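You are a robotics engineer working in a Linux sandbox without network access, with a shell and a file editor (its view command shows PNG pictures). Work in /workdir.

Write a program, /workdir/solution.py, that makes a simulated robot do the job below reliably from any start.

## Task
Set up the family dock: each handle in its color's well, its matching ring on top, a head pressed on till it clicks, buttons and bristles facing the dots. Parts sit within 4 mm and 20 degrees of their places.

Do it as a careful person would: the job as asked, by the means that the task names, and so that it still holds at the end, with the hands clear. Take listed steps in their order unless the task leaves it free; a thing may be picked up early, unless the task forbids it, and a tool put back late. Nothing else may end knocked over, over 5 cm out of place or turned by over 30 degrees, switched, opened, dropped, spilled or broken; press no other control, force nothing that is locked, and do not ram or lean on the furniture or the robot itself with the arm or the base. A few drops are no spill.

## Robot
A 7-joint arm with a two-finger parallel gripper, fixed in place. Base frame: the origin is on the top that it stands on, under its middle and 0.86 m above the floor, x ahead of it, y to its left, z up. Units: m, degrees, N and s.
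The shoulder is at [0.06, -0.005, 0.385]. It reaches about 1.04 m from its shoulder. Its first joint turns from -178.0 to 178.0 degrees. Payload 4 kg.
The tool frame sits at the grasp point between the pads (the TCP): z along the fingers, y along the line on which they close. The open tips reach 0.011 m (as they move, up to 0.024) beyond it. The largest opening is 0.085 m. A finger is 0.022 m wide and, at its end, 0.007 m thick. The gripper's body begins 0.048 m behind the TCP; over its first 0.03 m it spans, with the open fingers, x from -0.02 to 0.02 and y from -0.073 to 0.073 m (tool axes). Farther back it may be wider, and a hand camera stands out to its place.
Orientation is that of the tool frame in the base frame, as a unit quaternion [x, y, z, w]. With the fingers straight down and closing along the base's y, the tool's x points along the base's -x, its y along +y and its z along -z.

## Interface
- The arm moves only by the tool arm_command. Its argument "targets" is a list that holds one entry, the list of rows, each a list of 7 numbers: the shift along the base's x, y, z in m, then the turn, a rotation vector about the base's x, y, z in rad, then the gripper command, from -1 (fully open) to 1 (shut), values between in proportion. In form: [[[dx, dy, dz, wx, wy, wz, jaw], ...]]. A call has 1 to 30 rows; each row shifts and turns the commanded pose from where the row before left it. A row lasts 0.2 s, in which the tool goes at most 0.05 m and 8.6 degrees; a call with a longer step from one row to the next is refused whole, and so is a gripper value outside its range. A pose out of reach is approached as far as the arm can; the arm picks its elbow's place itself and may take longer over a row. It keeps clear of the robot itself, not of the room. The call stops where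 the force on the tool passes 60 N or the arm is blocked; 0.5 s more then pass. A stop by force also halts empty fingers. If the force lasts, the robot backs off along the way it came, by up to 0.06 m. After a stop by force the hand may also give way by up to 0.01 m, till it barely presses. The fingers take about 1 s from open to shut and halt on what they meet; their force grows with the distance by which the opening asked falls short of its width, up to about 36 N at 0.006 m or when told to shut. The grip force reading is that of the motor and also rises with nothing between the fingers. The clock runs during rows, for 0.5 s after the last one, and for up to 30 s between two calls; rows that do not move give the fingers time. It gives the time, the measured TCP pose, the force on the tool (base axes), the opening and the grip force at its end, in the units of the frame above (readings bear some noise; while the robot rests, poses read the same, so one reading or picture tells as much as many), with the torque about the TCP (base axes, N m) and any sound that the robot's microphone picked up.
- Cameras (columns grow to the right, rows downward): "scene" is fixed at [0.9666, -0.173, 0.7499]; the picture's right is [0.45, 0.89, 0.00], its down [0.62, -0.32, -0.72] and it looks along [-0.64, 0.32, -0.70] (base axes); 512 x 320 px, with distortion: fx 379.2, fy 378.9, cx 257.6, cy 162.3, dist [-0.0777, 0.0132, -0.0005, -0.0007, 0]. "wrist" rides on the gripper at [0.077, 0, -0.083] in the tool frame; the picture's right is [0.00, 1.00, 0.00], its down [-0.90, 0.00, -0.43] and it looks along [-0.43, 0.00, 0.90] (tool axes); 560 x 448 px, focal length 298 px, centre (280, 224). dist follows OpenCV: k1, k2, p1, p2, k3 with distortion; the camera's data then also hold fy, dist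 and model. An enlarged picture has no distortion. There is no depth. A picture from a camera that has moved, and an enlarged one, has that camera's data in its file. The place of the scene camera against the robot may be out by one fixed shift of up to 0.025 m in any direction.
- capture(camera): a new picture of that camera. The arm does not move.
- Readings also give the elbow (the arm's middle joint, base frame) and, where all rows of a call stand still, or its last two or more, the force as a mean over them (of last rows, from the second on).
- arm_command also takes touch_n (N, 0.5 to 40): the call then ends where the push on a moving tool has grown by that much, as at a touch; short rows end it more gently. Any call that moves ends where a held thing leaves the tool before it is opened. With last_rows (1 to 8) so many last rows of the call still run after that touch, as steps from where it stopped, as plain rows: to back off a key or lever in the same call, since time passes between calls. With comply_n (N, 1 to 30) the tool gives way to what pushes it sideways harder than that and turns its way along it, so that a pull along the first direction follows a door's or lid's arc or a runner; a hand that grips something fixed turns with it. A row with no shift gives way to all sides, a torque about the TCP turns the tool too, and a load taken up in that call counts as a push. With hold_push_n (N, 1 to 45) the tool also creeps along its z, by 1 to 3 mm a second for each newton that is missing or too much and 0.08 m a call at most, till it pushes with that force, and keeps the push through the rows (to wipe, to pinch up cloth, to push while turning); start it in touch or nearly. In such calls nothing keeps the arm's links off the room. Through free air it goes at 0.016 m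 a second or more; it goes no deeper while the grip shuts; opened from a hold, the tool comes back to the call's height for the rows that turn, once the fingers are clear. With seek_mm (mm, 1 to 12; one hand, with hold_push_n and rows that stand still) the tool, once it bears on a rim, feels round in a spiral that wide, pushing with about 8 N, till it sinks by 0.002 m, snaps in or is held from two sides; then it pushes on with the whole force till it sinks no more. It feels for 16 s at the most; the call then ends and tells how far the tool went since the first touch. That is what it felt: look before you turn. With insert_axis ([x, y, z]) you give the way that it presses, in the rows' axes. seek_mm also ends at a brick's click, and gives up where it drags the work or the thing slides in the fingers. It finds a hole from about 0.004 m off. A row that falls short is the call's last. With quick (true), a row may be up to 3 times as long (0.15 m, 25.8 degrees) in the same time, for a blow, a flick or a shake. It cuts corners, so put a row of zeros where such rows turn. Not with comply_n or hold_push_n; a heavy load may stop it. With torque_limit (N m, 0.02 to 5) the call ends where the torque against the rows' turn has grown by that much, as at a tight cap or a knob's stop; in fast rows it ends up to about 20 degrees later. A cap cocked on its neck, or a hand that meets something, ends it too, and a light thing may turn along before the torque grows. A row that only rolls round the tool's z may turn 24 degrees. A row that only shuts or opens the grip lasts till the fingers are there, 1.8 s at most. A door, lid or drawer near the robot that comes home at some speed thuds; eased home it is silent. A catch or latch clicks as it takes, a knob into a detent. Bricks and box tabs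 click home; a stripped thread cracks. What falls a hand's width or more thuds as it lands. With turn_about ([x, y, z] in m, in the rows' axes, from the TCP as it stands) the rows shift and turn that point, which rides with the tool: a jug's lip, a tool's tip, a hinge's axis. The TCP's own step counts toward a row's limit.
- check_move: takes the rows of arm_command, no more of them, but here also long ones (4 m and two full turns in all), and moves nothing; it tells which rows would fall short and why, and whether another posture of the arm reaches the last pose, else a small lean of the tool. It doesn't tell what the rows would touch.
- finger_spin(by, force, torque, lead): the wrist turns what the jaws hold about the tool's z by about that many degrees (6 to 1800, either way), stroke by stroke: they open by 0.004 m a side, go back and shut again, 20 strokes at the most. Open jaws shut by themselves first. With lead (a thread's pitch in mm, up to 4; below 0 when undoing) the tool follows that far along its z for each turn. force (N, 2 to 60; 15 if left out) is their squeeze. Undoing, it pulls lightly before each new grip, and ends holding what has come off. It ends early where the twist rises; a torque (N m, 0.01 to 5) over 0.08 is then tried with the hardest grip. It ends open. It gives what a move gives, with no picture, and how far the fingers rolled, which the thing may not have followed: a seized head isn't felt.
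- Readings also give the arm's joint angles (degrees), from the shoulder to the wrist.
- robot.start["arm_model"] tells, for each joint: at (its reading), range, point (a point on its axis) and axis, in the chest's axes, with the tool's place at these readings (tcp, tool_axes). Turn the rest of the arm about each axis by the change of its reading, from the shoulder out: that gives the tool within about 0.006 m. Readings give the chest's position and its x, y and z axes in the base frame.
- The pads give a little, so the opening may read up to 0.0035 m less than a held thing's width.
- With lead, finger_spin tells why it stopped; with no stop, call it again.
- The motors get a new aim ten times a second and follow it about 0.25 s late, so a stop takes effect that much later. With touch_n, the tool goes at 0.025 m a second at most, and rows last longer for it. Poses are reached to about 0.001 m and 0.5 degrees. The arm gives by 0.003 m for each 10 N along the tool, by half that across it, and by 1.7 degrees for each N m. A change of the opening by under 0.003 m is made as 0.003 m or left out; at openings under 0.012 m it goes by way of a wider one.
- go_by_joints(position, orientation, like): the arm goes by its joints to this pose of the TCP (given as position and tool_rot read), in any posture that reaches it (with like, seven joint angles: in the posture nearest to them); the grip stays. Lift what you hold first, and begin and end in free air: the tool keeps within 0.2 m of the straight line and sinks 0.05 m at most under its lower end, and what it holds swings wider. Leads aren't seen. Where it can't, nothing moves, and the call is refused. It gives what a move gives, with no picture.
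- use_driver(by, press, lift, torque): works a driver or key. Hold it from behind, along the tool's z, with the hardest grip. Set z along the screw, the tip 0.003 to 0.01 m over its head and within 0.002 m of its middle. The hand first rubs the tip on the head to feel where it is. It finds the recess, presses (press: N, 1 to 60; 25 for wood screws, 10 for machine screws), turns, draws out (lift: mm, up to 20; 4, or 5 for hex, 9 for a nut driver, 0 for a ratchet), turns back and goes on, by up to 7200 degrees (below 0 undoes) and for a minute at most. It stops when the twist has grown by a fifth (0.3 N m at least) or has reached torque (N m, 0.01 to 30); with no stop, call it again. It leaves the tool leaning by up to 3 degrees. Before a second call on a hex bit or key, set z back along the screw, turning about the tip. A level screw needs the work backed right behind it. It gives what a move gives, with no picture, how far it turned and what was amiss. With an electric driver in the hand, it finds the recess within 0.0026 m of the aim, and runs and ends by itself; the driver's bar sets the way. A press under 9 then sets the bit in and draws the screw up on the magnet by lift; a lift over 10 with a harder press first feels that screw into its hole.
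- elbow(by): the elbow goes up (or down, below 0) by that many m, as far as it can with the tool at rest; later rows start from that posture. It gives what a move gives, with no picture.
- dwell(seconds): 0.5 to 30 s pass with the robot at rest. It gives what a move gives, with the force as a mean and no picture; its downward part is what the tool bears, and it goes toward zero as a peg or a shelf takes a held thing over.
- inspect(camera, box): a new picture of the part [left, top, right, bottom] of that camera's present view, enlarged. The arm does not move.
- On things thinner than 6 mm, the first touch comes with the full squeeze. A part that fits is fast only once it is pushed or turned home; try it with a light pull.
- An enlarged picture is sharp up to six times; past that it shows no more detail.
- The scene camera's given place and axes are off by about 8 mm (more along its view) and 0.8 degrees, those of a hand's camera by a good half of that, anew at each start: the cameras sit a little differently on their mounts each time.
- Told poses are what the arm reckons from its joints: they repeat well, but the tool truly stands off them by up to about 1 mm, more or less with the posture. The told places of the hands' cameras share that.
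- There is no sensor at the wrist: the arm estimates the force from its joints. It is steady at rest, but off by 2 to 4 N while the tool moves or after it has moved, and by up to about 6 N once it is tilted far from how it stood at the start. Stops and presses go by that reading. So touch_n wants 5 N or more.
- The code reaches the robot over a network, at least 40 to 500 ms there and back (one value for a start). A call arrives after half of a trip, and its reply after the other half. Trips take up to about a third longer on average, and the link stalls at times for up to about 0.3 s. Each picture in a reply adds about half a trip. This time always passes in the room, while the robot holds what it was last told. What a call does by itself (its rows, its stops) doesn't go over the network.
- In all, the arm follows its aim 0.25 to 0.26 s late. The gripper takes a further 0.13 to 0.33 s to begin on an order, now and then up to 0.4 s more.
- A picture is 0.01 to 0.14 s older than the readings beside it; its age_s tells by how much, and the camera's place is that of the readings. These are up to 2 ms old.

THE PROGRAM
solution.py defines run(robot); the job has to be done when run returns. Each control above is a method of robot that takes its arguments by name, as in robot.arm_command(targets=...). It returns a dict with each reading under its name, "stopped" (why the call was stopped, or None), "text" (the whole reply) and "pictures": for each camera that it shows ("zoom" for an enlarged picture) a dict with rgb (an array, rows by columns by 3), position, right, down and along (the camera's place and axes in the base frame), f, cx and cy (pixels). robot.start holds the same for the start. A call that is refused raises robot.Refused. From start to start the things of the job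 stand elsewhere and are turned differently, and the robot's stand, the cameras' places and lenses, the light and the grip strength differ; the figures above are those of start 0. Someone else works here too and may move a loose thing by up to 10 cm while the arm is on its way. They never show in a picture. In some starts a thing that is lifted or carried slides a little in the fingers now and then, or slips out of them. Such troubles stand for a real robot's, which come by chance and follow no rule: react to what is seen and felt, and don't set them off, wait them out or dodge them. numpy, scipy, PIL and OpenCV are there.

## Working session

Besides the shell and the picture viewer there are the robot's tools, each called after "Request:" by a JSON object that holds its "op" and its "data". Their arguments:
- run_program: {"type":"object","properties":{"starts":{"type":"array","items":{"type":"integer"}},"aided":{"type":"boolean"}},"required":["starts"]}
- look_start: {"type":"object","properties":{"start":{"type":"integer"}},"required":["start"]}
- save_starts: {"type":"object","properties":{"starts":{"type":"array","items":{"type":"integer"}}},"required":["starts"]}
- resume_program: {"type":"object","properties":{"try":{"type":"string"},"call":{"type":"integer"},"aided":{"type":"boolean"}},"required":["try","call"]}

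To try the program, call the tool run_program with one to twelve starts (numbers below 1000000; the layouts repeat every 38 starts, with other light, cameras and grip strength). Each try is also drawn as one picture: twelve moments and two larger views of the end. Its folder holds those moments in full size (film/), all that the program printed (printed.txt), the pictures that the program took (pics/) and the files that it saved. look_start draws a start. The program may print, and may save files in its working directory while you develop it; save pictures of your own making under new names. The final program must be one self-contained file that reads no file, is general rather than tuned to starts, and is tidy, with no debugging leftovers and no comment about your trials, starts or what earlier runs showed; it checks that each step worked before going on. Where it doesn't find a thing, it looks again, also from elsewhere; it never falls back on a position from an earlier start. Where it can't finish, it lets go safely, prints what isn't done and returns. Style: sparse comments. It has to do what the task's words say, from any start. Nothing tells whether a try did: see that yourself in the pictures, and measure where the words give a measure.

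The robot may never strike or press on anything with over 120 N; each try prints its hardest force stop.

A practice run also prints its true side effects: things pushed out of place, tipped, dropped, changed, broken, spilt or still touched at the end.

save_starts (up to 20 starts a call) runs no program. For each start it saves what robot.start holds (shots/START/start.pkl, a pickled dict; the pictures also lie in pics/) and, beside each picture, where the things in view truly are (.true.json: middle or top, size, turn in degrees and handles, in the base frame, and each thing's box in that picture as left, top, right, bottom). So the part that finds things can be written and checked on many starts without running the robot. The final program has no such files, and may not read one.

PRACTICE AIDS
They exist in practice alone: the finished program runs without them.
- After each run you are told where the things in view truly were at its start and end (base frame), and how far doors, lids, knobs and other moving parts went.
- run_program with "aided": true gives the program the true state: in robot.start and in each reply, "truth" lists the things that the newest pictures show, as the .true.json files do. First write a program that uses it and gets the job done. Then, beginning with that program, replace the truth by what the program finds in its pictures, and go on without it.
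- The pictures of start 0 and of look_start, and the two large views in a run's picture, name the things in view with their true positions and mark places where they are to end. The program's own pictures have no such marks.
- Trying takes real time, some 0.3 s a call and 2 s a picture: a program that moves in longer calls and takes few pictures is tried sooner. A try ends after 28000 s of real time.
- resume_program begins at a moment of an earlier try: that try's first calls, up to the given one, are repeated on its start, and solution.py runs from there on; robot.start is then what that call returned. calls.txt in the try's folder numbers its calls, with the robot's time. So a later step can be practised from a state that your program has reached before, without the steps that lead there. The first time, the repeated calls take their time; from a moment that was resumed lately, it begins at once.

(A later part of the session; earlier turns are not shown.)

```bash
cd /workdir && cat src/c_eye.py
```

```text
# ---------------------------------------------------------------- pictures

HUES = {'pink': (303, 366), 'blue': (194, 232), 'green': (85, 155), 'purple': (250, 299)}
LEAST_CHROMA = {'pink': 0.12, 'blue': 0.3, 'green': 0.2, 'purple': 0.16}


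def ramp(x, middle, width):
    return np.clip((x - middle) / width + 0.5, 0, 1)


def sample(image, pixels):
    flat = pixels.reshape(-1, 2).astype(np.float32)
    flat = np.pad(flat, ((0, -len(flat) % 1024), (0, 0))).reshape(-1, 1024, 2)
    values = cv2.remap(image, flat, None, cv2.INTER_LINEAR, borderMode=cv2.BORDER_REPLICATE)
    return values.reshape(-1, *image.shape[2:])[:pixels.size // 2].reshape(pixels.shape[:-1] + image.shape[2:])


def blocked(points, eye, boxes):
    """Whether a box lies between each of the points and the eye."""
    way = (eye - points)[..., None, None, :]
    t = (boxes - points[..., None, None, :]) / np.where(np.abs(way) < 1e-9, 1e-9, way)
    enter, leave = t.min(-2).max(-1), t.max(-2).min(-1)
    return ((enter < leave) & (leave > 0) & (enter < 1)).any(-1)


class View:
    """A picture with its camera. `fix` is the camera's true pose against its told one."""

    def __init__(self, picture, fix=Pose([0, 0, 0]), mount=None, opening=None):
        axes = np.c_[picture['right'], picture['down'], picture['along']]
        self.told = Pose(1e3 * np.array(picture['position']), Rotation.from_matrix(axes).as_matrix())
        self.fix, self.opening = fix, opening
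        self.tool = mount and self.told @ mount.inv()
        self.rgb = np.asarray(picture['rgb'], np.float32) / 255
        self.size = np.array(self.rgb.shape[1::-1])
        self.f, self.middle = picture['f'], np.array([picture['cx'], picture['cy']])
        self.k1, self.k2 = (list(picture.get('dist', ())) + [0, 0])[:2]
        self.layers = {}

    @property
    def pose(self):
        return self.told @ self.fix

    def project(self, points):
        local = self.pose.inv() @ points
        flat = local[..., :2] / np.maximum(local[..., 2:], 1)
        if self.k1:
            square = np.minimum((flat ** 2).sum(-1, keepdims=True), 1.5)
            flat = flat * (1 + self.k1 * square + self.k2 * square ** 2)
        return flat * self.f + self.middle - 0.5

    def cast(self, pixels, height):
        """Where the pixels' rays come down to the height."""
        flat = (np.asarray(pixels) + 0.5 - self.middle) / self.f
        rays = np.concatenate([flat, np.ones_like(flat[..., :1])], -1) @ self.pose.R.T
        return self.pose.p + rays * (height - self.pose.p[2]) / np.minimum(rays[..., 2:], -0.05)

    def grain(self, point):
        """The size of a pixel at the point."""
        return max((self.pose.inv() @ point)[2], 20) / self.f

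    def apart(self, a, b):
        """How far two points lie apart across the line of sight."""
        return np.linalg.norm(self.project(a) - self.project(b)) * self.grain(b)

    def layer(self, name):
        """The picture as one quantity: the likeness to a colour, darkness, chroma or plain tones."""
        if name not in self.layers:
            rgb = cv2.GaussianBlur(self.rgb, (0, 0), 0.8)
            high, low = rgb.max(2), rgb.min(2)
            chroma = (high - low) / (high + 0.06)
            if name in HUES:
                start, end = HUES[name]
                start = start - (name == 'blue') * 14 * ramp(high, 0.95, 0.08)  # glare turns blue into cyan
                off = np.abs(wrap(cv2.cvtColor(rgb, cv2.COLOR_RGB2HSV)[..., 0] - (start + end) / 2))
                least = LEAST_CHROMA[name] * (1 - 0.55 * ramp(high, 0.9, 0.2))
                image = ramp(-off, (start - end) / 2, 12) * ramp(chroma, least, 0.7 * least)
            else:
                image = {'white': 2.5 * (0.4 * low - chroma), 'dark': -np.log(high + 0.05), 'tones': rgb,
                         'chroma': rgb - rgb.mean(2, keepdims=True)}[name]
            self.layers[name] = image.astype(np.float32)
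        return self.layers[name]

    def read(self, name, points):
        return sample(self.layer(name), self.project(points))

    def falls(self, name, points, across, depth):
        return self.read(name, points - depth * across) - self.read(name, points + depth * across)

    def sees(self, points):
        """Which of the points are in the picture and not behind the fingers."""
        pixels = self.project(points)
        seen = ((pixels > 2) & (pixels < self.size - 3)).all(-1)
        if self.tool:
            local = self.tool.inv()
            seen &= ~blocked(local @ points, local @ self.pose.p, finger_boxes(self.opening) + [[-0.7] * 3, [0.7] * 3])
        return seen


class Eye:
    """The camera on the wrist."""

    def __init__(self, robot, arm):
        self.robot, self.arm = robot, arm
        self.finder = View(robot.start['pictures']['wrist'])
        self.mount = arm.pose.inv() @ self.finder.told
        self.fix = self.finder.fix

    def glance(self):
        return View(self.robot.capture(camera='wrist')['pictures']['wrist'], self.fix, self.mount, self.arm.width)

    def zoom(self, points, margin):
        finder = self.finder
        finder.told, finder.fix = self.arm.pose @ self.mount, self.fix
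        pixels = np.clip(finder.project(points), 0, finder.size)
        pad = margin / min(map(finder.grain, points))
        low, high = pixels.min(0) - pad, pixels.max(0) + pad
        half = finder.size / 2 * np.clip(((high - low) / finder.size).max(), 1 / 6, 0.98)
        middle = np.clip((low + high) / 2, half, finder.size - half)
        reply = self.robot.inspect(camera='wrist', box=[round(v) for v in (*(middle - half), *(middle + half))])
        return View(reply['pictures']['zoom'], self.fix, self.mount, self.arm.width)

    def vantage(self, target, R, distance):
        """The tool's pose from which the camera looks at the target."""
        return Pose(target - R @ (self.mount @ (distance * Z)), R)


# ---------------------------------------------------------------- fitting outlines

BRISTLES = np.array([[(-6.3, -13, 50), (6.3, 3.5, 76)]])


def around(angles):
    return np.stack([np.cos(angles), np.sin(angles), 0 * angles], -1)


def inside(part, points):
    radius = np.hypot(points[..., 0], points[..., 1])
    return (radius < part.radius_at(points[..., 2]) - 0.1) & (radius >= part.profile[0, 1])


def outline(part, pose, view):
    """The part's visible edges: points, outward directions, which are silhouette, and the share in view."""
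    profile, eye = part.profile, pose.inv() @ view.pose.p
    normals = unit(np.diff(profile, axis=0)) * [1, -1]
    edges = []
    for i, (height, radius) in enumerate(profile[:-1]):
        before, after, (next_height, next_radius) = normals[i - 1], normals[i], profile[i + 1]
        if radius > 0:
            out = around(np.linspace(0, 2 * np.pi, int(16 + 5 * radius), endpoint=False))
            points = out * radius + height * Z
            faces = [out * n[0] + n[1] * Z for n in (before, after)]
            facing = [((eye - points) * face).sum(1) > 0 for face in faces]
            across = unit(np.cross(np.cross(Z, out), eye - points))
            across *= np.sign((across * (faces[0] + faces[1])).sum(1, keepdims=True))
            rim = facing[0] != facing[1]
            keep = rim | (facing[0] & (before @ after < 0.5))
            edges.append((points[keep], across[keep], rim[keep]))
        if next_height > height:
            t = np.linspace(0, 1, int((next_height - height) / 2) + 3)[1:-1]
            heights, radii = height + t * (next_height - height), radius + t * (next_radius - radius)
            cosine = (radii - after[1] / after[0] * (eye[2] - heights)) / (np.hypot(*eye[:2]) + 1e-9)
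            keep = np.abs(cosine) < 0.95
            for side in (-1, 1):
                out = around(np.arctan2(eye[1], eye[0]) + side * np.arccos(cosine[keep]))
                edges.append((out * radii[keep, None] + heights[keep, None] * Z, out * after[0] + after[1] * Z,
                              np.ones(keep.sum(), bool)))
    points, across, rim = (np.concatenate(column) for column in zip(*edges))
    sight = points[:, None] + unit(eye - points)[:, None] * np.geomspace(0.5, 150, 45)[:, None]
    keep = ~inside(part, sight).any(1) & (points[:, 2] >= part.shown[0]) & (points[:, 2] <= part.shown[1])
    if part.kind == 'head':
        keep &= ~blocked(points, eye, BRISTLES)
    if part.kind == 'handle' and pose.axis[2] > 0.9:
        keep &= (pose @ points)[:, 2] > DOCK_TOP + 4
    whole = keep.sum()
    keep &= view.sees(pose @ points)
    return pose @ points[keep], across[keep] @ pose.R.T, rim[keep], keep.sum() / max(whole, 1)


def find_edges(view, layer, points, across, reach):
    """How far along `across` the picture's edges lie from the points, and how strong they are."""
    step = max(view.grain(points.mean(0)) / 2, reach / 20)
    offsets = step * np.arange(-int(reach / step) - 3, int(reach / step) + 4)
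    values = view.read(layer, points[:, None] + across[:, None] * offsets[:, None])
    fall = values[:, :-4] - values[:, 4:]
    fall = np.linalg.norm(fall, axis=2) if fall.ndim == 3 else np.clip(fall, 0, None)
    offsets, rows = offsets[2:-2], np.arange(len(points))
    peak = np.zeros_like(fall)
    peak[:, 1:-1] = fall[:, 1:-1] * (fall[:, 1:-1] >= np.maximum(fall[:, :-2], fall[:, 2:]))
    best = np.clip((np.sqrt(peak) / (1 + (offsets / reach) ** 2)).argmax(1), 1, len(offsets) - 2)
    a, b, c = fall[rows, best - 1], fall[rows, best], fall[rows, best + 1]
    return offsets[best] + step * np.clip((a - c) / (2 * (a - 2 * b + c) - 1e-9), -1, 1), peak[rows, best]


def robust_solve(rows, offsets, weights, noise, prior, slack):
    """The small motion that explains the offsets; prior and slack are its expected value and spread."""
    step = np.zeros(rows.shape[1])
    for scale in (8, 4, 2, 1.5, 1.5):
        w = weights / (1 + ((offsets - rows @ step) / (scale * noise)) ** 2) / noise ** 2
        step = np.linalg.solve(rows.T @ (rows * w[:, None]) + np.diag(slack ** -2.0),
                               rows.T @ (w * offsets) + prior * slack ** -2.0)
    return step


def motion_rows(points, across, frame):
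    """How the points move along `across` with a shift and a turn of the frame."""
    return np.c_[across @ frame.R, np.radians(np.cross(points - frame.p, across) @ frame.R)]


def moved(pose, frame, step):
    return frame @ Pose(step[:3], turn(step[3:6], 1)) @ frame.inv() @ pose


def shifts_within(span, step, ways=(X, Y)):
    steps = step * np.arange(-round(span / step), round(span / step) + 1)
    return np.array(list(itertools.product(steps, repeat=len(ways)))) @ ways


def aligned(part, pose, view, span, ways=(X, Y)):
    """The pose, shifted along the ways till its outline lies on the picture's edges, as (score, pose)."""
    score, finest = 0.0, max(0.3, view.grain(pose.p))
    while span > 1.6 * finest:
        step = max(finest, span / (9 if len(ways) > 1 else 40))
        points, across, rim, _ = outline(part, pose, view)
        few, shifts = slice(None, None, len(points) // 90 + 1), shifts_within(span, step, ways)
        points, across, rim = points[few] + shifts[:, None], across[few], rim[few]
        if rim.sum() < 8:
            break
        tint = np.clip(view.falls(part.colour, points[:, rim], across[rim], 1.2 * step), -0.5, 0.7)
        edge = np.minimum(np.linalg.norm(view.falls('tones', points, across, 0.8 * step), axis=2), 0.25)
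        scores = 0.5 * tint.mean(1) + 2.5 * edge.mean(1)
        score, pose = scores.max(), pose + shifts[scores.argmax()]
        span = 1.6 * step
    return score, pose


def fit(part, start, view, slack, reach=0, frame=None):
    """Fits the part's outline to the picture; gives the pose and the share of the outline that matches."""
    pose, frame = start, frame or Pose(start @ (part.length / 2 * Z))
    grain = view.grain(frame.p)
    fine, noise = max(0.5, 1.5 * grain), max(0.06, 0.35 * grain)
    stages = [(part.colour, span) for span in (reach, reach / 2, reach / 4) if span > fine]
    for layer, span in stages + [('tones', 2 * fine), ('tones', fine)]:
        points, across, rim, share = outline(part, pose, view)
        if rim.sum() < 8:
            return start, 0.0
        if layer != 'tones':
            points, across, rim = points[rim], across[rim], rim[rim]
        offsets, strength = find_edges(view, layer, points, across, span)
        weights = ramp(strength, *((0.06, 0.08) if layer == 'tones' else (0.2, 0.3))) * 40 / len(points)
        back = frame.inv() @ start @ pose.inv() @ frame
        rows = np.c_[motion_rows(points, across, frame), rim]
        step = robust_solve(rows, offsets, weights, max(noise, span / 8),
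                            np.r_[back.p, rotvec(back.R), 0], np.r_[slack, 0.3 * grain])
        pose = moved(pose, frame, step)
    sharp = ramp(strength, 0.05, 0.04) * ramp(-np.abs(offsets - rows @ step), -0.6 * fine, 0.4 * fine)
    within = view.read(part.colour, points[rim] - 2 * fine * across[rim])
    tinted = ramp(within, -0.6, 0.4) if part.colour == 'white' else within
    return pose, sharp.mean() * min(1.0, 1.6 * tinted.mean()) * min(1.0, 3 * share)


# ---------------------------------------------------------------- the dock

MARKS = [(well, RIM_RADIUS) for well in WELLS] + [(dot, DOT_RADIUS) for dot in DOTS]


def spot_dock(view, middle, span, cell=2.0):
    """The board's rough pose from four dark wells in a row with coloured dots before them, or None."""
    grid = np.mgrid[-span:span:cell, -span:span:cell].transpose(2, 1, 0) + middle[:2]
    points = np.dstack([grid, np.full(grid.shape[:2], DOCK_TOP)])
    pixels = view.project(points)
    shown = ((pixels > 0) & (pixels < view.size - 1)).all(-1)
    dark = sample(view.layer('dark'), pixels)
    beside = np.max([np.roll(cv2.blur(dark, (3, 3)), np.rint(out[:2] * 21 / cell).astype(int), (0, 1))
                     for out in around(np.arange(8) * np.pi / 4)], 0)
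    wells = cv2.GaussianBlur(np.clip(cv2.blur(dark, (7, 7)) - beside, -0.3, 1.0) * shown, (0, 0), 1.0)
    dots = cv2.blur(sum(sample(view.layer(colour), pixels) for colour in HUES), (5, 5))
    seeds = np.argwhere(wells > max(0.1, np.quantile(wells, 0.998)))[:, ::-1]
    board, best = None, 0.12
    for yaw in np.arange(0, 360 if len(seeds) else 0, 1.5):
        R = turn(Z, yaw)
        w, d = (sample(image, seeds[:, None] + ((spots - WELLS[1]) @ R.T)[:, :2] / cell)
                for image, spots in ((wells, WELLS), (dots, DOTS)))
        scores = (0.6 * w.min(1) + 0.4 * w.mean(1)) * (0.3 + d.mean(1))
        if scores.max() > best:
            x, y = seeds[scores.argmax()]
            board, best = Pose(points[y, x] - R @ WELLS[1], R), scores.max()
    return board


def circle(centre, radius, view):
    out = around(np.linspace(0, 2 * np.pi, int(3 * radius), endpoint=False))
    points = centre + radius * out
    across = unit(np.cross(np.cross(Z, out), view.pose.p - points))
    return points, across * np.sign((across * out).sum(1, keepdims=True))


def fit_dock(views, board, slack, spans):
    """Fits the board's pose and the camera's fix to the dock's marks; also gives the share that matches."""
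    height, fix = board.p[2], views[0].fix
    for span in spans:
        rows, offsets, weights = [], [], []
        dock = Pose(board @ WELLS.mean(0))
        marks = MARKS if span < 5 else [(well, BORE_RADIUS) for well in WELLS]
        for view, (centre, radius) in itertools.product(views, marks):
            points, across = circle(board @ centre, radius, view)
            if span < 5:
                found, strength = find_edges(view, 'chroma', points, across, span)
                weight = ramp(strength, 0.04, 0.04)
            else:
                shifts = shifts_within(span, 1)
                scores = np.clip(view.falls('dark', points + shifts[:, None], across, 1.5), -0.5, 0.7).mean(1)
                found, weight = across @ shifts[scores.argmax()], ramp(scores.max(), 0.4, 0.2)
            rows.append(np.c_[motion_rows(points, across, dock), -motion_rows(points, across, view.pose)])
            offsets.append(found)
            weights.append(weight * view.sees(points) * 4 / len(points))
        rows, offsets, weights = map(np.concatenate, (rows, offsets, weights))
        prior = (height - board.p[2]) * np.eye(12)[2]
        step = robust_solve(rows, offsets, weights, min(span, 6) / 6, prior, slack)
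        board, fix = moved(board, dock, step), fix @ Pose(step[6:9], turn(step[9:], 1))
        for view in views:
            view.fix = fix
    return board, fix, weights @ (np.abs(offsets - rows @ step) < 0.35) / (weights.sum() + 1)


def track_dock(view, board):
    """The board's pose after it may have crept a little, or None."""
    points, across = map(np.concatenate, zip(*(circle(board @ centre, radius, view) for centre, radius in MARKS)))
    seen, shifts = view.sees(points), shifts_within(12, 0.75)
    if seen.sum() < 30:
        return None
    edges = np.linalg.norm(view.falls('chroma', points[seen] + shifts[:, None], across[seen], 0.8), axis=2)
    board = board + shifts[np.minimum(edges, 0.08).mean(1).argmax()]
    board, _, share = fit_dock([view], board, np.r_[3, 3, [1e-3] * 3, 0.5, [1e-3] * 6], (1.5, 1, 0.8))
    return board if share > 0.55 else None


def well_colours(views, board):
    spots = board @ (DOTS[:, None] + 4 * around(np.arange(6.0)))
    votes = [sum((view.read(colour, spots) * view.sees(spots)).sum(1) for view in views) for colour in HUES]
    return [list(HUES)[i] for i in linear_sum_assignment(np.transpose(votes), maximize=True)[1]]


# ---------------------------------------------------------------- finding the parts

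ATTITUDES = [np.eye(3)] + [turn(Z, a) @ turn(X, tilt) for tilt, step in ((30, 30), (58, 20), (88, 15))
                           for a in range(0, 360, step)]


def level_under(board, points, supports):
    local = (board.inv() @ points)[..., None, :2]
    over = (np.abs(local - supports[:, :2]) < supports[:, 2:4]).all(-1)
    return board.p[2] + (over * supports[:, 5]).max(-1)


def resting(part, R, pixels, height, view, board):
    """The feet of parts that rest in attitude R, their axes at that height being seen at the pixels."""
    supports = FIXTURES[1:2 if part.kind == 'handle' and R[2, 2] > 0.99 else 4]
    rise = height * R[2, 2] - part.lowest(Pose([0, 0, 0], R))
    level = level_under(board, view.cast(pixels, board.p[2] + BOARD_TOP + rise) - height * R[:, 2], supports)
    return view.cast(pixels, (level + rise)[..., None]) - height * R[:, 2]


def ridge_scores(part, view, feet, axis):
    """How well a band of the part's colour and shape runs from each of the feet along the axis."""
    handle = part.kind == 'handle'
    heights = np.linspace(112, 35 if axis[2] > 0.99 else 5, 9) if handle else np.linspace(3, 48, 9)
    radii = part.radius_at(heights)[:, None]
    sight = unit(view.pose.p - feet)
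    side = unit(np.cross(axis, sight))
    spine = feet[:, None] + heights[:, None] * axis
    core = np.minimum(*(view.read(part.colour, spine + s * 0.6 * radii * side[:, None]) for s in (-1, 1)))
    flank = sum(view.read(part.colour, spine + s * (radii + 3.5) * side[:, None]) for s in (-1, 1)) / 2
    past = np.cross(sight, side) * (radii[0] * np.abs(sight @ axis) + 3.5)[:, None]
    end = core[:, 0] - view.read(part.colour, feet + 118 * axis + past if handle else feet - past)
    score = 0.75 * np.clip(core - flank, -0.3, 0.8).mean(1) + 0.25 * np.clip(end, -0.3, 0.8)
    if handle:
        return score
    tufts = feet[:, None] + 63 * axis + np.arange(-9, 10, 3)[:, None] * side[:, None]
    return score + 0.25 * view.read('blue', tufts).max(1) - 0.15


def sightings(part, view, board):
    """Poses at which the picture may show such a part, as (score, pose), the likeliest first."""
    size = 2 * int(part.radius / view.grain(view.cast(view.size / 2, board.p[2] + 30))) + 3
    near, far = (cv2.blur(view.layer(part.colour), (k, k)) for k in (round(0.8 * size), 2 * size))
    blobs = near - (2 if part.kind == 'ring' else 1) * (6 * far - near) / 5
    if part.kind == 'ring':
        rows, columns = np.nonzero((blobs > 0.08) & (blobs >= cv2.dilate(blobs, np.ones((size, size)))))
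        feet = resting(part, board.R, np.c_[columns, rows], 4, view, board) if len(rows) else []
        found = [(score, Pose(foot, board.R)) for score, foot in zip(blobs[rows, columns], feet)]
    else:
        stride = max(1, round(size / 10))
        coarse = blobs[::stride, ::stride]
        order = np.argsort(-coarse, axis=None)[:min(2500, (coarse > 0.08).sum())]
        pixels = stride * np.column_stack(np.unravel_index(order, coarse.shape))[:, ::-1]
        found = []
        for R in board.R @ ATTITUDES if len(pixels) else ():
            feet = resting(part, R, pixels, 80 if part.kind == 'handle' else 9, view, board)
            scores = ridge_scores(part, view, feet, R[:, 2]) + 0.08 * (R[2, 2] > 0.99)
            found += [(scores[i], Pose(feet[i], R)) for i in np.argsort(-scores)[:150] if scores[i] > 0.2]
    return sorted(found, key=lambda sighting: -sighting[0])


def distinct(found, apart, degrees=180):
    """Those of the ranked poses that differ from all before them."""
    kept = []
    for _, pose in found:
        if all(np.linalg.norm(pose.p - other.p) > apart or angle(pose.axis, other.axis) > degrees for other in kept):
            kept.append(pose)
            yield pose


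def settle(part, guess, view, board):
    """Fits a part that rests on something; gives the pose and the quality of the fit."""
    half = part.length / 2 * Z
    pose = aligned(part, guess, view, 14 if part.kind == 'handle' else 6)[1]
    for tilt, reach in [(0.5, 0)] if guess.axis[2] > 0.999 else [(15, 5), (8, 2)]:
        pose, quality = fit(part, pose, view, np.r_[6, 6, 8, [tilt] * 3], reach)
    gaps = board.p[2] + LEVELS - part.lowest(pose)
    gap, middle = gaps[np.abs(gaps).argmin()], pose @ half
    if abs(gap) < 0.02 * np.linalg.norm(view.pose.p - middle):
        pose = pose + (view.cast(view.project(middle), middle[2] + gap) - middle)
        if angle(pose.axis, Z) < 3:
            level = Pose([*pose.p[:2], part.lowest(pose)], swing(pose.axis, Z) @ pose.R)
            return fit(part, level, view, np.r_[3, 3, [1e-3] * 4])
    return pose, quality


def identify(part, guess, view, board):
    """The pose of such a part near the guess in a close picture, and the quality of its fit."""
    half = part.length / 2 * Z
    found = [sighting for sighting in sightings(part, view, board)
             if view.apart(sighting[1] @ half, guess @ half) < 20 + part.length / 4]
    if part.kind == 'ring' and found:
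        pixel = view.project(found[0][1] @ half)
        found = [aligned(part, Pose(resting(part, R, pixel, 4, view, board), R), view, 6) for R in board.R @ ATTITUDES]
        found.sort(key=lambda sighting: -sighting[0] - 0.1 * (sighting[1].axis[2] > 0.99))
    best = (None, 0.0)
    for start in [guess, *itertools.islice(distinct(found, 25, 20), 6)]:
        pose, quality = settle(part, start, view, board)
        if quality > best[1] + 0.03:
            best = pose @ RING_FLIP if part.kind == 'ring' and pose.axis[2] < 0 else pose, quality
        if quality > 0.88:
            break
    return best


def upright_fit(part, guess, view):
    """Fits a part that stands where it is thought to, but maybe higher."""
    best = (guess, 0.0)
    for start in (guess, aligned(part, guess + 9 * Z, view, 9, [Z])[1]):
        pose, quality = fit(part, aligned(part, start, view, 2.5)[1], view, np.r_[1, 1, 1.5, 0.7, 0.7, 1e-3])
        if quality > best[1] + 0.1:
            best = pose, quality
    return best


def in_hand(part, hold, view):
    """The held part's pose in the tool's frame after it may have slid, and the quality of the fit."""
    tool, pose = view.tool, view.tool @ hold
    shown, way, span, slack = {
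        'handle': (part, pose.axis, 36, (0.6, 0.4, 2, 0.4, 0.8, 0.4)),
        'ring': (part, tool.R[:, 0], 6, (2, 0.5, 2, 3, 8, 8)),
        'head': (part.section(0, 14, 'white'), pose.axis, 10, (0.3, 0.3, 2, 0.3, 0.3, 0.3))}[part.kind]
    pose = aligned(shown, pose, view, span, [way])[1]
    pose, quality = fit(shown, pose, view, np.array(slack), frame=tool + 15 * tool.axis)
    return tool.inv() @ pose, quality


def mark_of(kind):
    """Points and normals of the button or the blue tufts, their colour, and how far off it is plain again."""
    if kind == 'handle':
        points = [(x, -14.5, 82.3 + z) for x in range(-6, 7) for z in range(-6, 7) if np.hypot(x, z) < 6.1]
        return np.array(points), np.tile(-Y, (len(points), 1)), 'white', 18
    heights = np.arange(61.3, 68)
    faces = [((x, -11.5, z), -Y) for x in range(-4, 5) for z in heights]
    faces += [((4.2 * s, y, z), s * X) for s in (-1, 1) for y in np.arange(-10.5, -3) for z in heights]
    return *map(np.array, zip(*faces)), 'blue', 8


def facing(part, pose, view):
    """The pose, turned about its axis to where the picture shows the part's face, or None."""
    points, normals, colour, apart = mark_of(part.kind)
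    spins = np.arange(0, 360, 2)
    options = [pose @ Pose([0, 0, 0], turn(Z, spin)) for spin in spins]
    spots = np.array([option @ points for option in options])
    sight = unit(view.pose.p - spots.mean((0, 1)))
    area = np.clip([normals @ (sight @ option.R) for option in options], 0, None) * view.sees(spots)
    marked = view.read(colour, spots)
    plain = np.maximum(*(view.read(colour, spots + s * apart * pose.axis) for s in (-1, 1)))
    scores = (area * (np.tanh(5 * (marked - plain)) - 0.25)).sum(1)
    if scores.max() < 8:
        return None
    near = (np.abs(wrap(spins - spins[scores.argmax()])) <= 14) & (scores > 0)
    return options[np.where(near, (area * marked).sum(1) / (area.sum(1) + 1e-9), -np.inf).argmax()]
```

```bash
cd /workdir && cat src/d_plan.py
```

```text
# ---------------------------------------------------------------- planning grasps

CLEARANCES = {'handle': (16.0, 8.0), 'ring': (10.0, 5.0), 'head': (15.0,)}
MARGINS, CRAMP_COSTS = (3.5, 5.0, 7.0, 10.0), (np.inf, 16.0, 8.0, 3.0)
MAP_LOW, MAP_SIZE = np.array([-600, -450]), np.array([1200, 750])

Grasp = collections.namedtuple('Grasp', 'cost tool opening width')
NO_GRASP = Grasp(np.inf, None, 0, 0)


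def posts_of(part, board):
    """Upright posts that cover the part, as rows like those of FIXTURES."""
    pose = board.inv() @ part.pose
    if part.kind == 'ring':
        x, y, z = pose @ (4 * Z)
        return [(x, y, 0, 0, 11, z + (4 if part.tilt < 15 else 11), 2)]
    spots = ([(0, 0, h, 13.5) for h in range(10, 111, 10)] + [(0, 0, 125, 6), (0, 0, 140, 4)] if part.kind == 'handle'
             else [(0, 0, 8, 8), (0, 0, 22, 7), (0, 0, 36, 5), (0, -4.5, 56, 9), (0, -4.5, 68, 9)])
    return [(*(pose @ spot[:3])[:2], 0, 0, spot[3], (pose @ spot[:3])[2] + spot[3] * 0.8, 0) for spot in spots]


def raise_posts(maps, posts):
    """Enters the posts, grown by each of the margins, in the height maps."""
    for x, y, half_x, half_y, rounding, top, slack in posts:
        extent = np.array([half_x, half_y]) + rounding + MARGINS[-1]
        low, high = (np.clip([x, y] + s * extent - MAP_LOW + (s > 0), 0, MAP_SIZE).astype(int) for s in (-1, 1))
        dx = np.maximum(np.abs(np.arange(low[0], high[0]) + MAP_LOW[0] - x) - half_x, 0)
        dy = np.maximum(np.abs(np.arange(low[1], high[1]) + MAP_LOW[1] - y) - half_y, 0)
        side = np.maximum(np.hypot(dx[:, None], dy) - rounding, 0)
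        for heights, margin in zip(maps[:, low[0]:high[0], low[1]:high[1]], MARGINS):
            gap = margin - slack
            over = np.sqrt(np.maximum(gap ** 2 - side ** 2, 0)) if top > BOARD_TOP else min(gap, 1.2)
            np.maximum(heights, np.where(side < gap, top + over, 0), out=heights)
    return maps


@functools.cache
def fixture_maps():
    return raise_posts(np.zeros((len(MARGINS), *MAP_SIZE), np.float32), FIXTURES)


class Room:
    """Tells how near the hand comes to the fixtures and to the given parts."""

    def __init__(self, board, parts):
        self.to_board = board.inv()
        self.maps = raise_posts(fixture_maps().copy(), [post for part in parts for post in posts_of(part, board)])

    def cost(self, tool, opening, width):
        """Grows as the room gets tight or the arm strained; infinite where the hand can't be."""
        points = tool @ hand_points(opening, width)
        local = self.to_board @ points
        i, j = np.clip(np.rint(local[:, :2] - MAP_LOW).astype(int), 0, MAP_SIZE - 1).T
        hits = (local[:, 2] < self.maps[:, i, j]).any(1)
        if hits[0] or any(((points > low) & (points < high)).all(1).any() for low, high in STAND):
            return np.inf
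        return (CRAMP_COSTS[hits.argmax()] if hits.any() else 0.0) + strain(tool)


def holds_of(part, lean, flatwise):
    """Where the fingers may take the part: cost, height along it, depth past its axis, shift sideways, width."""
    if part.kind == 'ring':
        depths = (2.7, 1.7, 0.7, -0.3) if part.tilt < 15 else (7, 5, 3) if not flatwise else (0, -3, -5, -7)
        return [(1.5 * (depths[0] - d) + 0.7 * abs(s) + 25 * flatwise, 4, d, s, 8 if flatwise else 22)
                for d in depths for s in (0, -3, 3, -6, 6)]
    if part.tilt < 15:
        return [(0, 113, 24, 0, 24)] if part.kind == 'handle' else [(0, 10, 4, 0, 15)]
    heights, sinks = ((57, 72, 42, 87, 27), (10, 6)) if part.kind == 'handle' else ((30, 38, 20, 8), (5, 3.5))
    return [(3 * i + 4 * j, height, (sink - 11 * np.sin(np.radians(lean))) / np.cos(np.radians(lean)), 0,
             round(2 * part.radius_at(height))) for i, height in enumerate(heights) for j, sink in enumerate(sinks)]


def grasps(part, board, like=None):
    """Ways to hold the part, the cheapest first; those turned much like the pose `like` come cheaper."""
    axis, upright, fallen = part.pose.axis, part.tilt < 15, part.tilt >= 15 and part.kind != 'ring'
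    first = unit(np.cross(Z, axis)) if not upright else board.R[:, 0] if part.kind == 'ring' else part.pose.R[:, 0]
    first = unit(first - axis * (first @ axis))
    closings = [turn(axis, a) @ first for a in range(0, 360, 15)]
    if part.kind == 'ring' and part.tilt > 70:
        closings += [axis, -axis]
    pitches = (0, 15, 30, 35, 40, 45, 52) if fallen else (0, 7.5, 15, 22, 30)
    found = []
    for y, pitch in itertools.product(closings, {s * pitch for pitch in pitches for s in (-1, 1)}):
        z = turn(y, pitch) @ unit(y * y[2] - Z)
        lean, R = angle(z, -Z), np.c_[np.cross(y, z), y, z]
        if lean > (53 if fallen else 36) or abs(y[2]) > (0.3 if fallen else 0.6):
            continue
        cost = 0.1 * lean + 20 * abs(y[2]) if fallen else 0.3 * lean
        if upright and part.kind != 'ring':
            face = -part.pose.R[:, 1]
            if abs(face @ y) > 0.75:
                continue
            cost += 2 * (1 - face @ R[:, 0])
        turned = Pose(part.pose.p, R)
        cost += 6 * sum(degrees_apart(turned, failed) < 20 for failed in part.failed_grasps)
        if like and degrees_apart(turned, like) > 20:
            cost += 6
        for extra, height, depth, shift, width in holds_of(part, lean, abs(y @ axis) > 0.9):
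            p = part.pose @ (height * Z) + z * (depth - tip_reach(width)) + R[:, 0] * shift
            found += [Grasp(cost + extra + 9 * i, Pose(p, R), width + clearance, width)
                      for i, clearance in enumerate(CLEARANCES[part.kind])]
    return sorted(found, key=lambda grasp: grasp.cost)


def top_up(part, hold):
    """The part's pose in the hand; a ring's top is the face that is towards the hand."""
    return hold @ RING_FLIP if part.kind == 'ring' and hold.axis[2] > 0 else hold


def gripped(part, grasp, tool):
    """The part's pose in the hand once the pads have squared and centred it."""
    hold = tool.inv() @ part.pose
    if part.kind == 'ring':
        pivot = hold @ (4 * Z)
    else:
        pivot = hold.p + hold.axis * (hold.axis @ ((tip_reach(grasp.width) - 8) * Z - hold.p))
    along = hold.axis * (Y if abs(hold.axis[1]) > 0.7 else X + Z)
    return top_up(part, Pose(pivot * (X + Z), swing(hold.axis, along)) @ (hold + -pivot))


def seatings(part, seat, hold):
    """Tool poses that put the held part in its seat, as (cost, tool pose)."""
    hold = top_up(part, hold)
    lean = angle(hold.axis, -Z)
    if lean > 25:
        return []
    turns = [(0, a) for a in range(0, 360, 15)] if part.kind == 'ring' else [(0, 0), (8, -8), (8, 8)]
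    tools = [(cost, seat @ Pose([0, 0, 0], turn(Z, a)) @ hold.inv()) for cost, a in turns]
    return [(0.3 * lean + cost + 1 - tool.R[:, 0] @ seat.R @ [0.7, -0.7, 0], tool) for cost, tool in tools]


def puttings(part, spots, board, hold):
    """Tool poses that set the held part upright on one of the spots, or else lay it along the board."""
    hold = top_up(part, hold)
    off, hinge = angle(hold.axis, -Z), unit(np.cross(hold.axis, -Z))
    if part.kind == 'ring':
        ways = [(0, min(off, 38), gap) for gap in (0.5, 3, 6, 9)]
    else:
        ways = itertools.compress([(0, off, 0), (30, off - 90, 0.5)], [off < 62, off > 45])
    found = []
    for (extra, lean, gap), yaw in itertools.product(ways, range(0, 360, 30)):
        tool = Pose([0, 0, 0], board.R @ downward(yaw) @ turn(hinge, lean))
        pose = tool @ hold
        if extra and abs(pose.axis @ board.R[:, 1]) > 0.3:
            continue
        under = np.r_[(pose @ (part.length / 2 * Z))[:2], part.lowest(pose) - gap]
        cost = extra + 0.1 * abs(lean) + gap + (1 - pose.R[:, 1] @ board.R[:, 1]) * part.faced
        found += [(cost + 2 * i, tool + (spot - under)) for i, spot in enumerate(spots)]
    return found


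def best_of(options, room, grasp):
    """The cheapest of the (cost, tool pose) options with the room counted in."""
    best = (np.inf, None)
    for cost, tool in sorted(options, key=lambda option: option[0]):
        if cost >= best[0]:
            break
        cost += room.cost(tool, grasp.opening, grasp.width)
        if cost < best[0] and strain(tool + 45 * Z) < np.inf:
            best = (cost, tool)
    return best


def plan_grasp(part, board, here, there, endings, like=None):
    """The best grasp in the room `here` that allows one of endings(hold) in the room `there`."""
    best, known = NO_GRASP, {}
    for grasp in grasps(part, board, like):
        if grasp.cost >= best.cost:
            break
        cost = grasp.cost + here.cost(*grasp[1:])
        if cost >= best.cost or strain(grasp.tool + 30 * Z) == np.inf:
            continue
        hold = grasp.tool.inv() @ part.pose
        key = tuple(np.round([*hold.p, *(50 * hold.axis), *(50 * hold.R[:, 1] * (part.kind != 'ring'))]))
        if key not in known:
            known[key] = best_of(endings(hold), there, grasp)[0]
        if cost + known[key] < best.cost:
            best = grasp._replace(cost=cost + known[key])
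    return best
```

```bash
cd /workdir && cat src/e_job.py
```

```text
# ---------------------------------------------------------------- the job

KINDS = list(PROFILES)
LEAST_QUALITY = {'handle': 0.5, 'ring': 0.6, 'head': 0.75}
# Heights over its seat at which a part may first touch, and under which it has gone in; the touch's force.
ENTRIES = {'handle': (22, 12, 10), 'ring': (26, 3.5, 8), 'head': (18, 16, 6)}
NUDGES = np.array([(0, 0), (1.6, 0), (-1.6, 0), (0, 1.4), (0, -1.4), (3.2, 0), (-3.2, 0), (1.6, 1.4), (-1.6, -1.4),
                   (1.6, -1.4), (-1.6, 1.4)]) @ [X, Y]
# Views of the dock as yaw, pitch and distance; places of the camera with yaw and pitch for finding parts.
DOCK_VIEWS = [(-90, 0, 280), (-25, 15, 330), (50, 0, 280), (130, 10, 330), (-90, -10, 340)]
LOOKOUTS = [((0, -50, 420), -90, 10), ((-170, -50, 420), -90, 10), ((190, -50, 420), -90, 10),
            ((-140, 150, 400), 90, 15), ((120, 150, 400), 90, 15), ((-140, -230, 400), -90, 15),
            ((140, -230, 400), -90, 15), ((-290, 60, 380), 150, 20), ((330, 20, 380), 0, 15),
            ((0, 110, 360), 0, 20), ((-60, -130, 330), 0, 10), ((330, -180, 400), -60, 20)]
FLAWS = (None, 'is not all the way down', 'does not face its dot', 'does not show its face', 'is not in its seat')
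TOO_HIGH, TURNED, UNFACED, MISSING = FLAWS[1:]
SPOTS = np.array([(x, y, 0.0) for y in (-160, -225) for x in (60, 0, 120, -60, 180, -120, 240)])


class Job:
    def __init__(self, robot):
        self.robot = robot
        self.arm = Arm(robot)
        self.eye = Eye(robot, self.arm)
        self.board = self.colours = None
        self.parts = [Part(kind, 'white' if kind == 'head' else colour) for kind in KINDS for colour in HUES]
        self.held = self.hold = self.grasp = None
        self.tries, self.failures = collections.Counter(), collections.Counter()

    def placed(self, *without):
        return [part for part in self.parts if part.pose and part is not self.held and part not in without]

    def stack(self, well):
        return [part for part in self.parts if part.well == well]

    def room(self, *without):
        return Room(self.board, self.placed(*without))

    def seat(self, kind, well):
        return self.board @ Pose([*WELLS[well, :2], SEATS[kind]])

    def free_spots(self, part):
        return [spot for spot in self.board @ SPOTS
                if all(other.distance_to(spot) > 50 + part.length / 3 for other in self.placed(part))][:3]

    # Moving and looking

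    def go(self, goal):
        """Travels with the hand and what it holds above everything else."""
        top = max([170] + [part.ends(part.pose)[:, 2].max() for part in self.placed()])
        turns = [Pose([0, 0, 0], pose.R) for pose in (self.arm.aim, goal)]
        lows = [(tool @ hand_points(40, 0))[:, 2].min() for tool in turns]
        lows += [self.held.lowest(tool @ self.hold) for tool in turns if self.held]
        self.arm.travel(goal, top - min(lows) + 22)

    def look_from(self, point, yaw, pitch, distance=0):
        """Takes the camera to the point on the board, or to that distance from it; tells whether it could."""
        room = self.room()
        for swivel in (0, 20, -20, 45, -45):
            tool = within_reach(self.eye.vantage(self.board @ point, self.board.R @ downward(yaw + swivel, pitch), distance))
            if room.cost(tool, 60, 60) < 8:
                self.arm.opening = 60
                try:
                    self.go(tool)
                    return True
                except (Trouble, self.robot.Refused) as trouble:
                    print(f'A view was left out: {trouble}')
        return False

    def dock_guesses(self):
        yield spot_dock(View(self.robot.start['pictures']['scene']), SHOULDER, 850)
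        for around_base in (30, 70, -10, -50, -85):
            self.go(Pose(SHOULDER + turn(Z, around_base) @ [370, 0, 10], downward(around_base, 30)))
            view = self.eye.glance()
            yield spot_dock(view, view.cast(view.size / 2, DOCK_TOP), 400)

    def find_dock(self):
        """Finds the dock and its colours, and how the camera sits on the hand."""
        for self.board in filter(None, self.dock_guesses()):
            if not self.look_from(*LOOKOUTS[0]):
                continue
            self.board = spot_dock(self.eye.glance(), self.board @ WELLS.mean(0), 200)
            views = [self.eye.zoom(self.board @ np.r_[WELLS, DOTS], 22) for way in DOCK_VIEWS
                     if self.board and self.look_from(WELLS.mean(0), *way)]
            if len(views) > 2:
                slack = np.r_[30, 30, 1, 1e-3, 1e-3, 5, 6, 6, 6, 0.6, 0.6, 0.6]
                self.board, fix, share = fit_dock(views, self.board, slack, (18, 18, 2, 1.2, 0.8))
                if share > 0.7:
                    self.eye.fix, self.colours = fix, well_colours(views, self.board)
                    return
        raise Trouble('the dock was not found')

    def observe(self, part, guess):
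        """Takes a close look at the guess and notes the part's pose; tells whether it is there."""
        view = self.eye.zoom(part.ends(guess), 22)
        pose, quality = identify(part, guess, view, self.board)
        found = quality > LEAST_QUALITY[part.kind] and not self.is_another(part, pose, view)
        faced = found and part.kind != 'ring' and facing(part, pose, view)
        if found and not faced and part.faced and np.abs(part.ends(pose) - part.ends(part.pose)).max() < 6:
            faced = Pose(pose.p, swing(part.pose.axis, pose.axis) @ part.pose.R)
        if not found or (part.kind == 'head' and not faced):
            part.forget()
            return False
        part.pose, part.faced = faced or pose, bool(faced)
        return True

    def is_another(self, part, pose, view):
        """Whether the view shows one of the part's twins there or, for a head, a handle's white collar."""
        others = self.placed(part)
        twins = [other.centre for other in others if str(other) == str(part)]
        collars = [other.pose @ (122 * Z) for other in others if (part.kind, other.kind) == ('head', 'handle')]
        return (any(view.apart(pose @ (part.length / 2 * Z), twin) < 12 for twin in twins)
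                or any(view.apart(pose @ (6 * Z), collar) < 6 for collar in collars if part.well is None))

    def guesses(self, part, view):
        """Where the part may be in the view, those on or near the board first."""
        ranked = []
        for score, pose in sightings(part, view, self.board):
            x, y, _ = self.board.inv() @ pose @ (part.length / 2 * Z)
            if -370 < y < 240 and abs(x) < 560:
                ranked.append((score - 0.002 * np.hypot(max(abs(x) - 290, 0), max(abs(y) - 125, 0)), pose))
        ranked = sorted((entry for entry in ranked if entry[0] > 0.2), key=lambda entry: -entry[0])
        yield from (pose for pose in distinct(ranked, 12 + part.length / 3) if not self.is_another(part, pose, view))

    def search(self, wanted):
        """Looks from one place after another till the wanted parts are found."""
        for lookout in LOOKOUTS:
            missing = [part for part in wanted if not part.pose]
            if missing and self.look_from(*lookout):
                view, pools = self.eye.glance(), {}
                for part in missing:
                    pool = pools.setdefault(str(part), self.guesses(part, view))
                    for guess in itertools.islice(pool, 3):
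                        if self.observe(part, guess):
                            break

    def views_round(self, part, yaws):
        """Close views of an upright part from the given sides."""
        for yaw in yaws:
            if self.look_from(self.board.inv() @ part.centre, yaw, -15, 270):
                yield self.eye.zoom(part.ends(part.pose), 16)

    def find_face(self, part):
        """Goes round an upright part till its button or bristles show."""
        for view in self.views_round(part, (-90, 0, 90, 180, -45, 45, 135, -135)):
            faced = facing(part, upright_fit(part, part.pose, view)[0], view)
            if faced:
                part.pose, part.faced = Pose(part.pose.p, faced.R), True
                return
        raise Trouble(f'the face of the {part} does not show')

    # Handling

    def plan(self, part, well, like=None, without=()):
        """The grasp for putting the part into the well, or, with no well, for setting it aside."""
        here = self.room(part, *without)
        if well is None:
            there, endings = here, functools.partial(puttings, part, self.free_spots(part), self.board)
        elif part.tilt < 15:
            there, endings = self.room(part, *self.stack(well)), functools.partial(seatings, part, self.seat(part.kind, well))
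        else:
            return NO_GRASP
        return plan_grasp(part, self.board, here, there, endings, like)

    def approach(self, part, well):
        """Hovers over the part and looks again, till the grasp fits what is there."""
        grasp = self.plan(part, well)
        for _ in range(5):
            if not grasp.tool:
                break
            hover = next(grasp.tool + h * Z for h in (75, 60, 45, 30) if strain(grasp.tool + h * Z) < np.inf)
            part.failed_grasps.append(grasp.tool)
            self.arm.opening = grasp.opening
            self.go(hover)
            if not self.observe(part, part.pose):
                raise Trouble(f'the {part} is no longer where it was')
            part.failed_grasps.pop()
            if well is not None and part.kind != 'ring' and part.tilt < 15 and not part.faced:
                self.find_face(part)
            grasp = self.plan(part, well, hover)
            if grasp.tool and degrees_apart(self.arm.aim, grasp.tool) < 20 and np.hypot(*(self.arm.aim.p - grasp.tool.p)[:2]) < 15:
                return grasp
        if part.well is None:
            part.forget()
        raise Trouble(f'the hand cannot get at the {part}')

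    def pick(self, part, well=None):
        arm, grasp = self.arm, self.approach(part, well)
        part.failed_grasps.append(grasp.tool)
        arm.opening = grasp.opening
        arm.move(Pose([*grasp.tool.p[:2], arm.aim.p[2]], grasp.tool.R))
        if arm.lower(grasp.tool.p[2]) > 2.5:
            raise Trouble(f'something is in the way at the {part}')
        arm.grip(0)
        self.held, self.hold, self.grasp = part, gripped(part, grasp, arm.pose), grasp._replace(tool=arm.aim)
        part.well = None
        self.check_grip()
        arm.rise(32)
        self.check_grip()
        part.failed_grasps.clear()

    def check_grip(self):
        if abs(self.arm.width - self.grasp.width) > 3.5:
            raise Trouble(f'the {self.held} does not sit right in the fingers')

    def measure_hold(self):
        """Looks how the part sits in the fingers now; tells whether it could be made out."""
        view = self.eye.zoom(self.held.ends(self.arm.pose @ self.hold), 12)
        hold, quality = in_hand(self.held, self.hold, view)
        if quality > 0.3:
            self.hold = hold
        return quality > 0.3

    def release(self):
        arm = self.arm
        self.held = None
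        arm.grip(self.grasp.opening)
        arm.move(arm.aim + -15 * arm.aim.axis, step=15)
        arm.rise(65)

    def set_down(self):
        """Puts the held part on a free spot: upright or flat if the grasp allows it."""
        part, arm, room = self.held, self.arm, self.room()
        spots = self.free_spots(part)
        tool = best_of(puttings(part, spots, self.board, self.hold), room, self.grasp)[1]
        if not tool:
            raise Trouble(f'there is no room for the {part}')
        self.go(tool + 45 * Z)
        self.measure_hold()
        tool = min((option[1] for option in puttings(part, spots, self.board, self.hold)), default=tool,
                   key=lambda option: np.linalg.norm(option.p - tool.p) + 3 * degrees_apart(option, tool))
        arm.move(Pose([*tool.p[:2], arm.aim.p[2]], tool.R))
        arm.lower(tool.p[2] - (0 if part.kind == 'ring' else 3), 8)
        pose = arm.pose @ self.hold
        self.release()
        part.pose = Pose([*pose.p[:2], self.board.p[2]], self.board.R) if part.kind == 'ring' else pose
        part.faced, part.flaw = False, None
        self.observe(part, part.pose)

    def set_aside(self, part):
        if not self.plan(part, None).tool:
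            near = sorted((other for other in self.placed(part) if other.well is None or len(self.stack(other.well)) == 1),
                          key=lambda other: other.distance_to(part.centre))
            blocker = next((other for other in near[:3] if self.plan(part, None, without=[other]).tool), None)
            if blocker:
                self.pick(blocker)
                self.set_down()
        self.pick(part)
        self.set_down()

    # Seating

    def sight_seat(self, kind, well):
        """The seat of the held part as the camera sees it from over the well."""
        tip = self.seat(kind, well).p + ENTRIES[kind][0] * Z
        view = self.eye.zoom(np.array([tip, tip - (22 if kind == 'handle' else 42) * Z]), 22)
        self.board = track_dock(view, self.board) or self.board
        seat = self.seat(kind, well)
        if kind == 'handle':
            return seat
        handle, foot = self.stack(well)[0], self.seat('handle', well)
        top = handle.section(124.9, 144, 'white')
        pose, quality = fit(top, aligned(top, foot, view, 4)[1], view, np.r_[3, 3, [1e-3] * 4])
        if quality > 0.7:
            return seat + (pose.p - foot.p)
        if upright_fit(handle.section(0, 118, handle.colour), foot, view)[1] < 0.25:
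            handle.forget()
            raise Trouble(f'the {handle} is not in its well')
        return seat

    def insert(self, kind, tool):
        """Lowers the held part into place; where it stands on an edge, tries a little to the side."""
        arm, (entry, inside_below, touch) = self.arm, ENTRIES[kind]
        for nudge in NUDGES:
            goal = tool + nudge @ tool.R.T * (X + Y)
            arm.move(goal + (entry + 8) * Z)
            for _ in range(2):
                if arm.lower(goal.p[2] - 6, touch) - 6 < inside_below:
                    return
            arm.move(goal + (entry + 8) * Z)
            self.check_grip()
        raise Trouble(f'the {self.held} does not go in')

    def press(self, floor, most):
        """Pushes down step by step till it clicks, the force is reached or the tool is at the floor."""
        arm = self.arm
        start, clicked = arm.force[2], False
        for _ in range(15):
            stop = arm.follow([arm.aim + -3 * Z])
            clicked = 'snap' in arm.heard
            if stop or clicked or arm.force[2] - start > most or arm.pose.p[2] < floor:
                break
        arm.move(Pose([*arm.aim.p[:2], arm.pose.p[2] + 1], arm.aim.R))
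        return clicked

    def press_top(self, part):
        """Pushes a head home with the shut fingertips."""
        arm = self.arm
        top = np.r_[part.pose.p[:2], self.seat('head', part.well).p[2] + part.length]
        tool = Pose(top + tip_reach(0) * Z, downward(azimuth(arm.aim.R[:, 0])))
        self.go(tool + 25 * Z)
        arm.grip(0)
        arm.lower(tool.p[2] - 3, 8)
        self.press(tool.p[2] - 4, 48)
        arm.rise(25)
        arm.grip(40)

    def install(self, part, well):
        arm, kind = self.arm, part.kind
        self.pick(part, well)
        tool = best_of(seatings(part, self.seat(kind, well), self.hold), self.room(*self.stack(well)), self.grasp)[1]
        if not tool:
            raise Trouble(f'the {part} cannot be seated as it is held')
        self.go(tool + (ENTRIES[kind][0] + 45) * Z)
        self.check_grip()
        if not self.measure_hold():
            raise Trouble(f'the {part} has shifted in the fingers')
        seat = self.sight_seat(kind, well)
        R = swing(tool.R @ self.hold.axis, Z) @ tool.R
        tool = Pose(seat.p - R @ self.hold.p, R)
        self.insert(kind, tool)
        clicked = kind != 'head' or self.press(tool.p[2] - 3, 40)
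        self.release()
        part.pose, part.well = seat, well
        self.check(part)
        if kind == 'head' and part.pose and (not clicked or part.flaw == TOO_HIGH):
            self.press_top(part)
            self.check(part)
        if part.well is None or part.flaw:
            raise Trouble(f'the {part} {part.flaw or MISSING}')

    def judge(self, part, view):
        """What the view shows to be wrong with a seated part, or None, and the part's pose."""
        seat, covered = self.seat(part.kind, part.well), part is not self.stack(part.well)[-1]
        shown = part.section(0, 110 if covered else 118, part.colour) if part.kind == 'handle' else part
        pose, quality = upright_fit(shown, seat, view)
        if quality < (0.25 if covered else 0.45):
            return MISSING, seat
        faced = pose if part.kind == 'ring' else facing(part, pose, view)
        if pose.p[2] > seat.p[2] + 4 and not covered:
            return TOO_HIGH, faced or pose
        if not faced or angle(faced.R[:, 1], seat.R[:, 1]) > 14:
            return TURNED if faced else UNFACED, faced or pose
        return None, Pose(seat.p, faced.R)

    def check(self, part):
        """Notes what is wrong with a seated part; a flaw counts only if no view shows the part right."""
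        verdicts = []
        views = itertools.chain([self.eye.zoom(part.ends(part.pose), 16)], self.views_round(part, (-90, -50, -130)))
        for view in views:
            verdicts.append(self.judge(part, view))
            if not verdicts[-1][0]:
                break
        part.flaw, part.pose = min(reversed(verdicts), key=lambda verdict: FLAWS.index(verdict[0]))
        part.faced = part.kind != 'ring' and part.flaw in (None, TURNED)
        if part.flaw == MISSING:
            part.forget()

    # The order of things

    def clear_the_way(self):
        """Sets aside the rings that the handles would block once they are docked."""
        docked = [Part('handle', colour, self.seat('handle', well)) for well, colour in enumerate(self.colours)]
        for ring in (part for part in self.placed() if part.kind == 'ring' and part.pose):
            room = Room(self.board, docked + [part for part in self.placed(ring) if part.kind != 'handle'])
            endings = functools.partial(puttings, ring, self.free_spots(ring), self.board)
            later = plan_grasp(ring, self.board, room, room, endings).cost
            for _ in range(3):
                if later < 15 or not ring.pose or self.plan(ring, None).cost >= later - 8:
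                    break
                if self.attempt(self.set_aside, ring):
                    break

    def next_task(self):
        """The kind of part and the well to see to next, or None."""
        tasks = []
        for well in range(len(WELLS)):
            stack = self.stack(well)
            kinds = [part.kind for part in stack]
            redo = bool(stack and stack[-1].flaw and len(stack) < len(KINDS))
            if kinds == KINDS[:len(kinds)] and len(kinds) - redo < len(KINDS):
                tasks.append((KINDS[len(kinds) - redo], well))
        tasks = [task for task in tasks if self.tries[task] < 14]
        return min(tasks, default=None, key=lambda task: (KINDS.index(task[0]), self.failures[task],
                                                          -task[1] if task[0] == 'head' else task[1]))

    def advance(self, kind, well):
        """Does the next thing that gets a part of that kind into the well."""
        fitting = [part for part in self.parts if part.kind == kind and part.well in (None, well)
                   and part.colour in ('white', self.colours[well])]
        if not any(part.pose for part in fitting):
            self.search(fitting)
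        found = [part for part in fitting if part.pose]
        if not found:
            self.tries[kind, well] += 6
            raise Trouble(f'the {fitting[0]} was not found')
        cost, part = min(((self.plan(part, well).cost, part) for part in found), key=lambda pair: pair[0])
        stray = next((other for other in self.placed(part) if other.well is None
                      and other.distance_to(self.seat(kind, well).p) < other.radius + BORE_RADIUS), None)
        if stray and kind == 'handle':
            self.set_aside(stray)
        elif cost < 25 or cost < self.plan(part, None).cost + 10:
            self.install(part, well)
        else:
            self.set_aside(part)

    def let_go(self):
        """Empties the hand without dropping anything, and draws it back."""
        arm, part = self.arm, self.held
        if part:
            arm.grip(0)
        if not part:
            arm.rise(np.clip(300 - arm.aim.p[2], 0, 60))
        elif arm.width < 2.5:
            self.release()
            for other in self.parts:
                if other.well is None:
                    other.forget()
        elif np.hypot(*(arm.pose.p - self.grasp.tool.p)[:2]) < 5 and degrees_apart(arm.pose, self.grasp.tool) < 5:
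            arm.lower(self.grasp.tool.p[2], 8)
            self.release()
        else:
            self.measure_hold()
            self.set_down()

    def attempt(self, action, *arguments):
        """Runs the action and tells whether it worked; if not, frees the hand and looks for what went astray."""
        known = self.placed()
        try:
            action(*arguments)
            return True
        except (Trouble, self.robot.Refused) as trouble:
            print(f'Trouble: {trouble}')
        for _ in range(4):
            try:
                self.let_go()
                break
            except (Trouble, self.robot.Refused) as trouble:
                print(f'Trouble in letting go: {trouble}')
        else:
            if self.held:
                self.held.forget()
                self.arm.lower(self.board.p[2], 8)
                self.release()
        self.search(known)
        return False

    def review(self):
        """Looks the whole dock over from the front."""
        for part in self.placed():
            if part.well is not None:
                if not self.look_from(WELLS.mean(0) + 80 * Z, -90, -15, 330):
                    return
                self.check(part)

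    def work(self):
        self.find_dock()
        self.search(self.parts)
        self.clear_the_way()
        for _ in range(3):
            while task := self.next_task():
                self.tries[task] += 1
                self.failures[task] += not self.attempt(self.advance, *task)
            self.attempt(self.review)
            if not self.next_task():
                break

    def report(self):
        open_points = [f'the {part} {part.flaw or MISSING}' for part in self.parts if part.well is None or part.flaw]
        print('Not done: ' + '; '.join(open_points) if open_points else 'The dock is set up.')


def run(robot):
    job = Job(robot)
    try:
        job.work()
    except (Trouble, robot.Refused) as trouble:
        print(f'Stopped: {trouble}')
    job.report()
```

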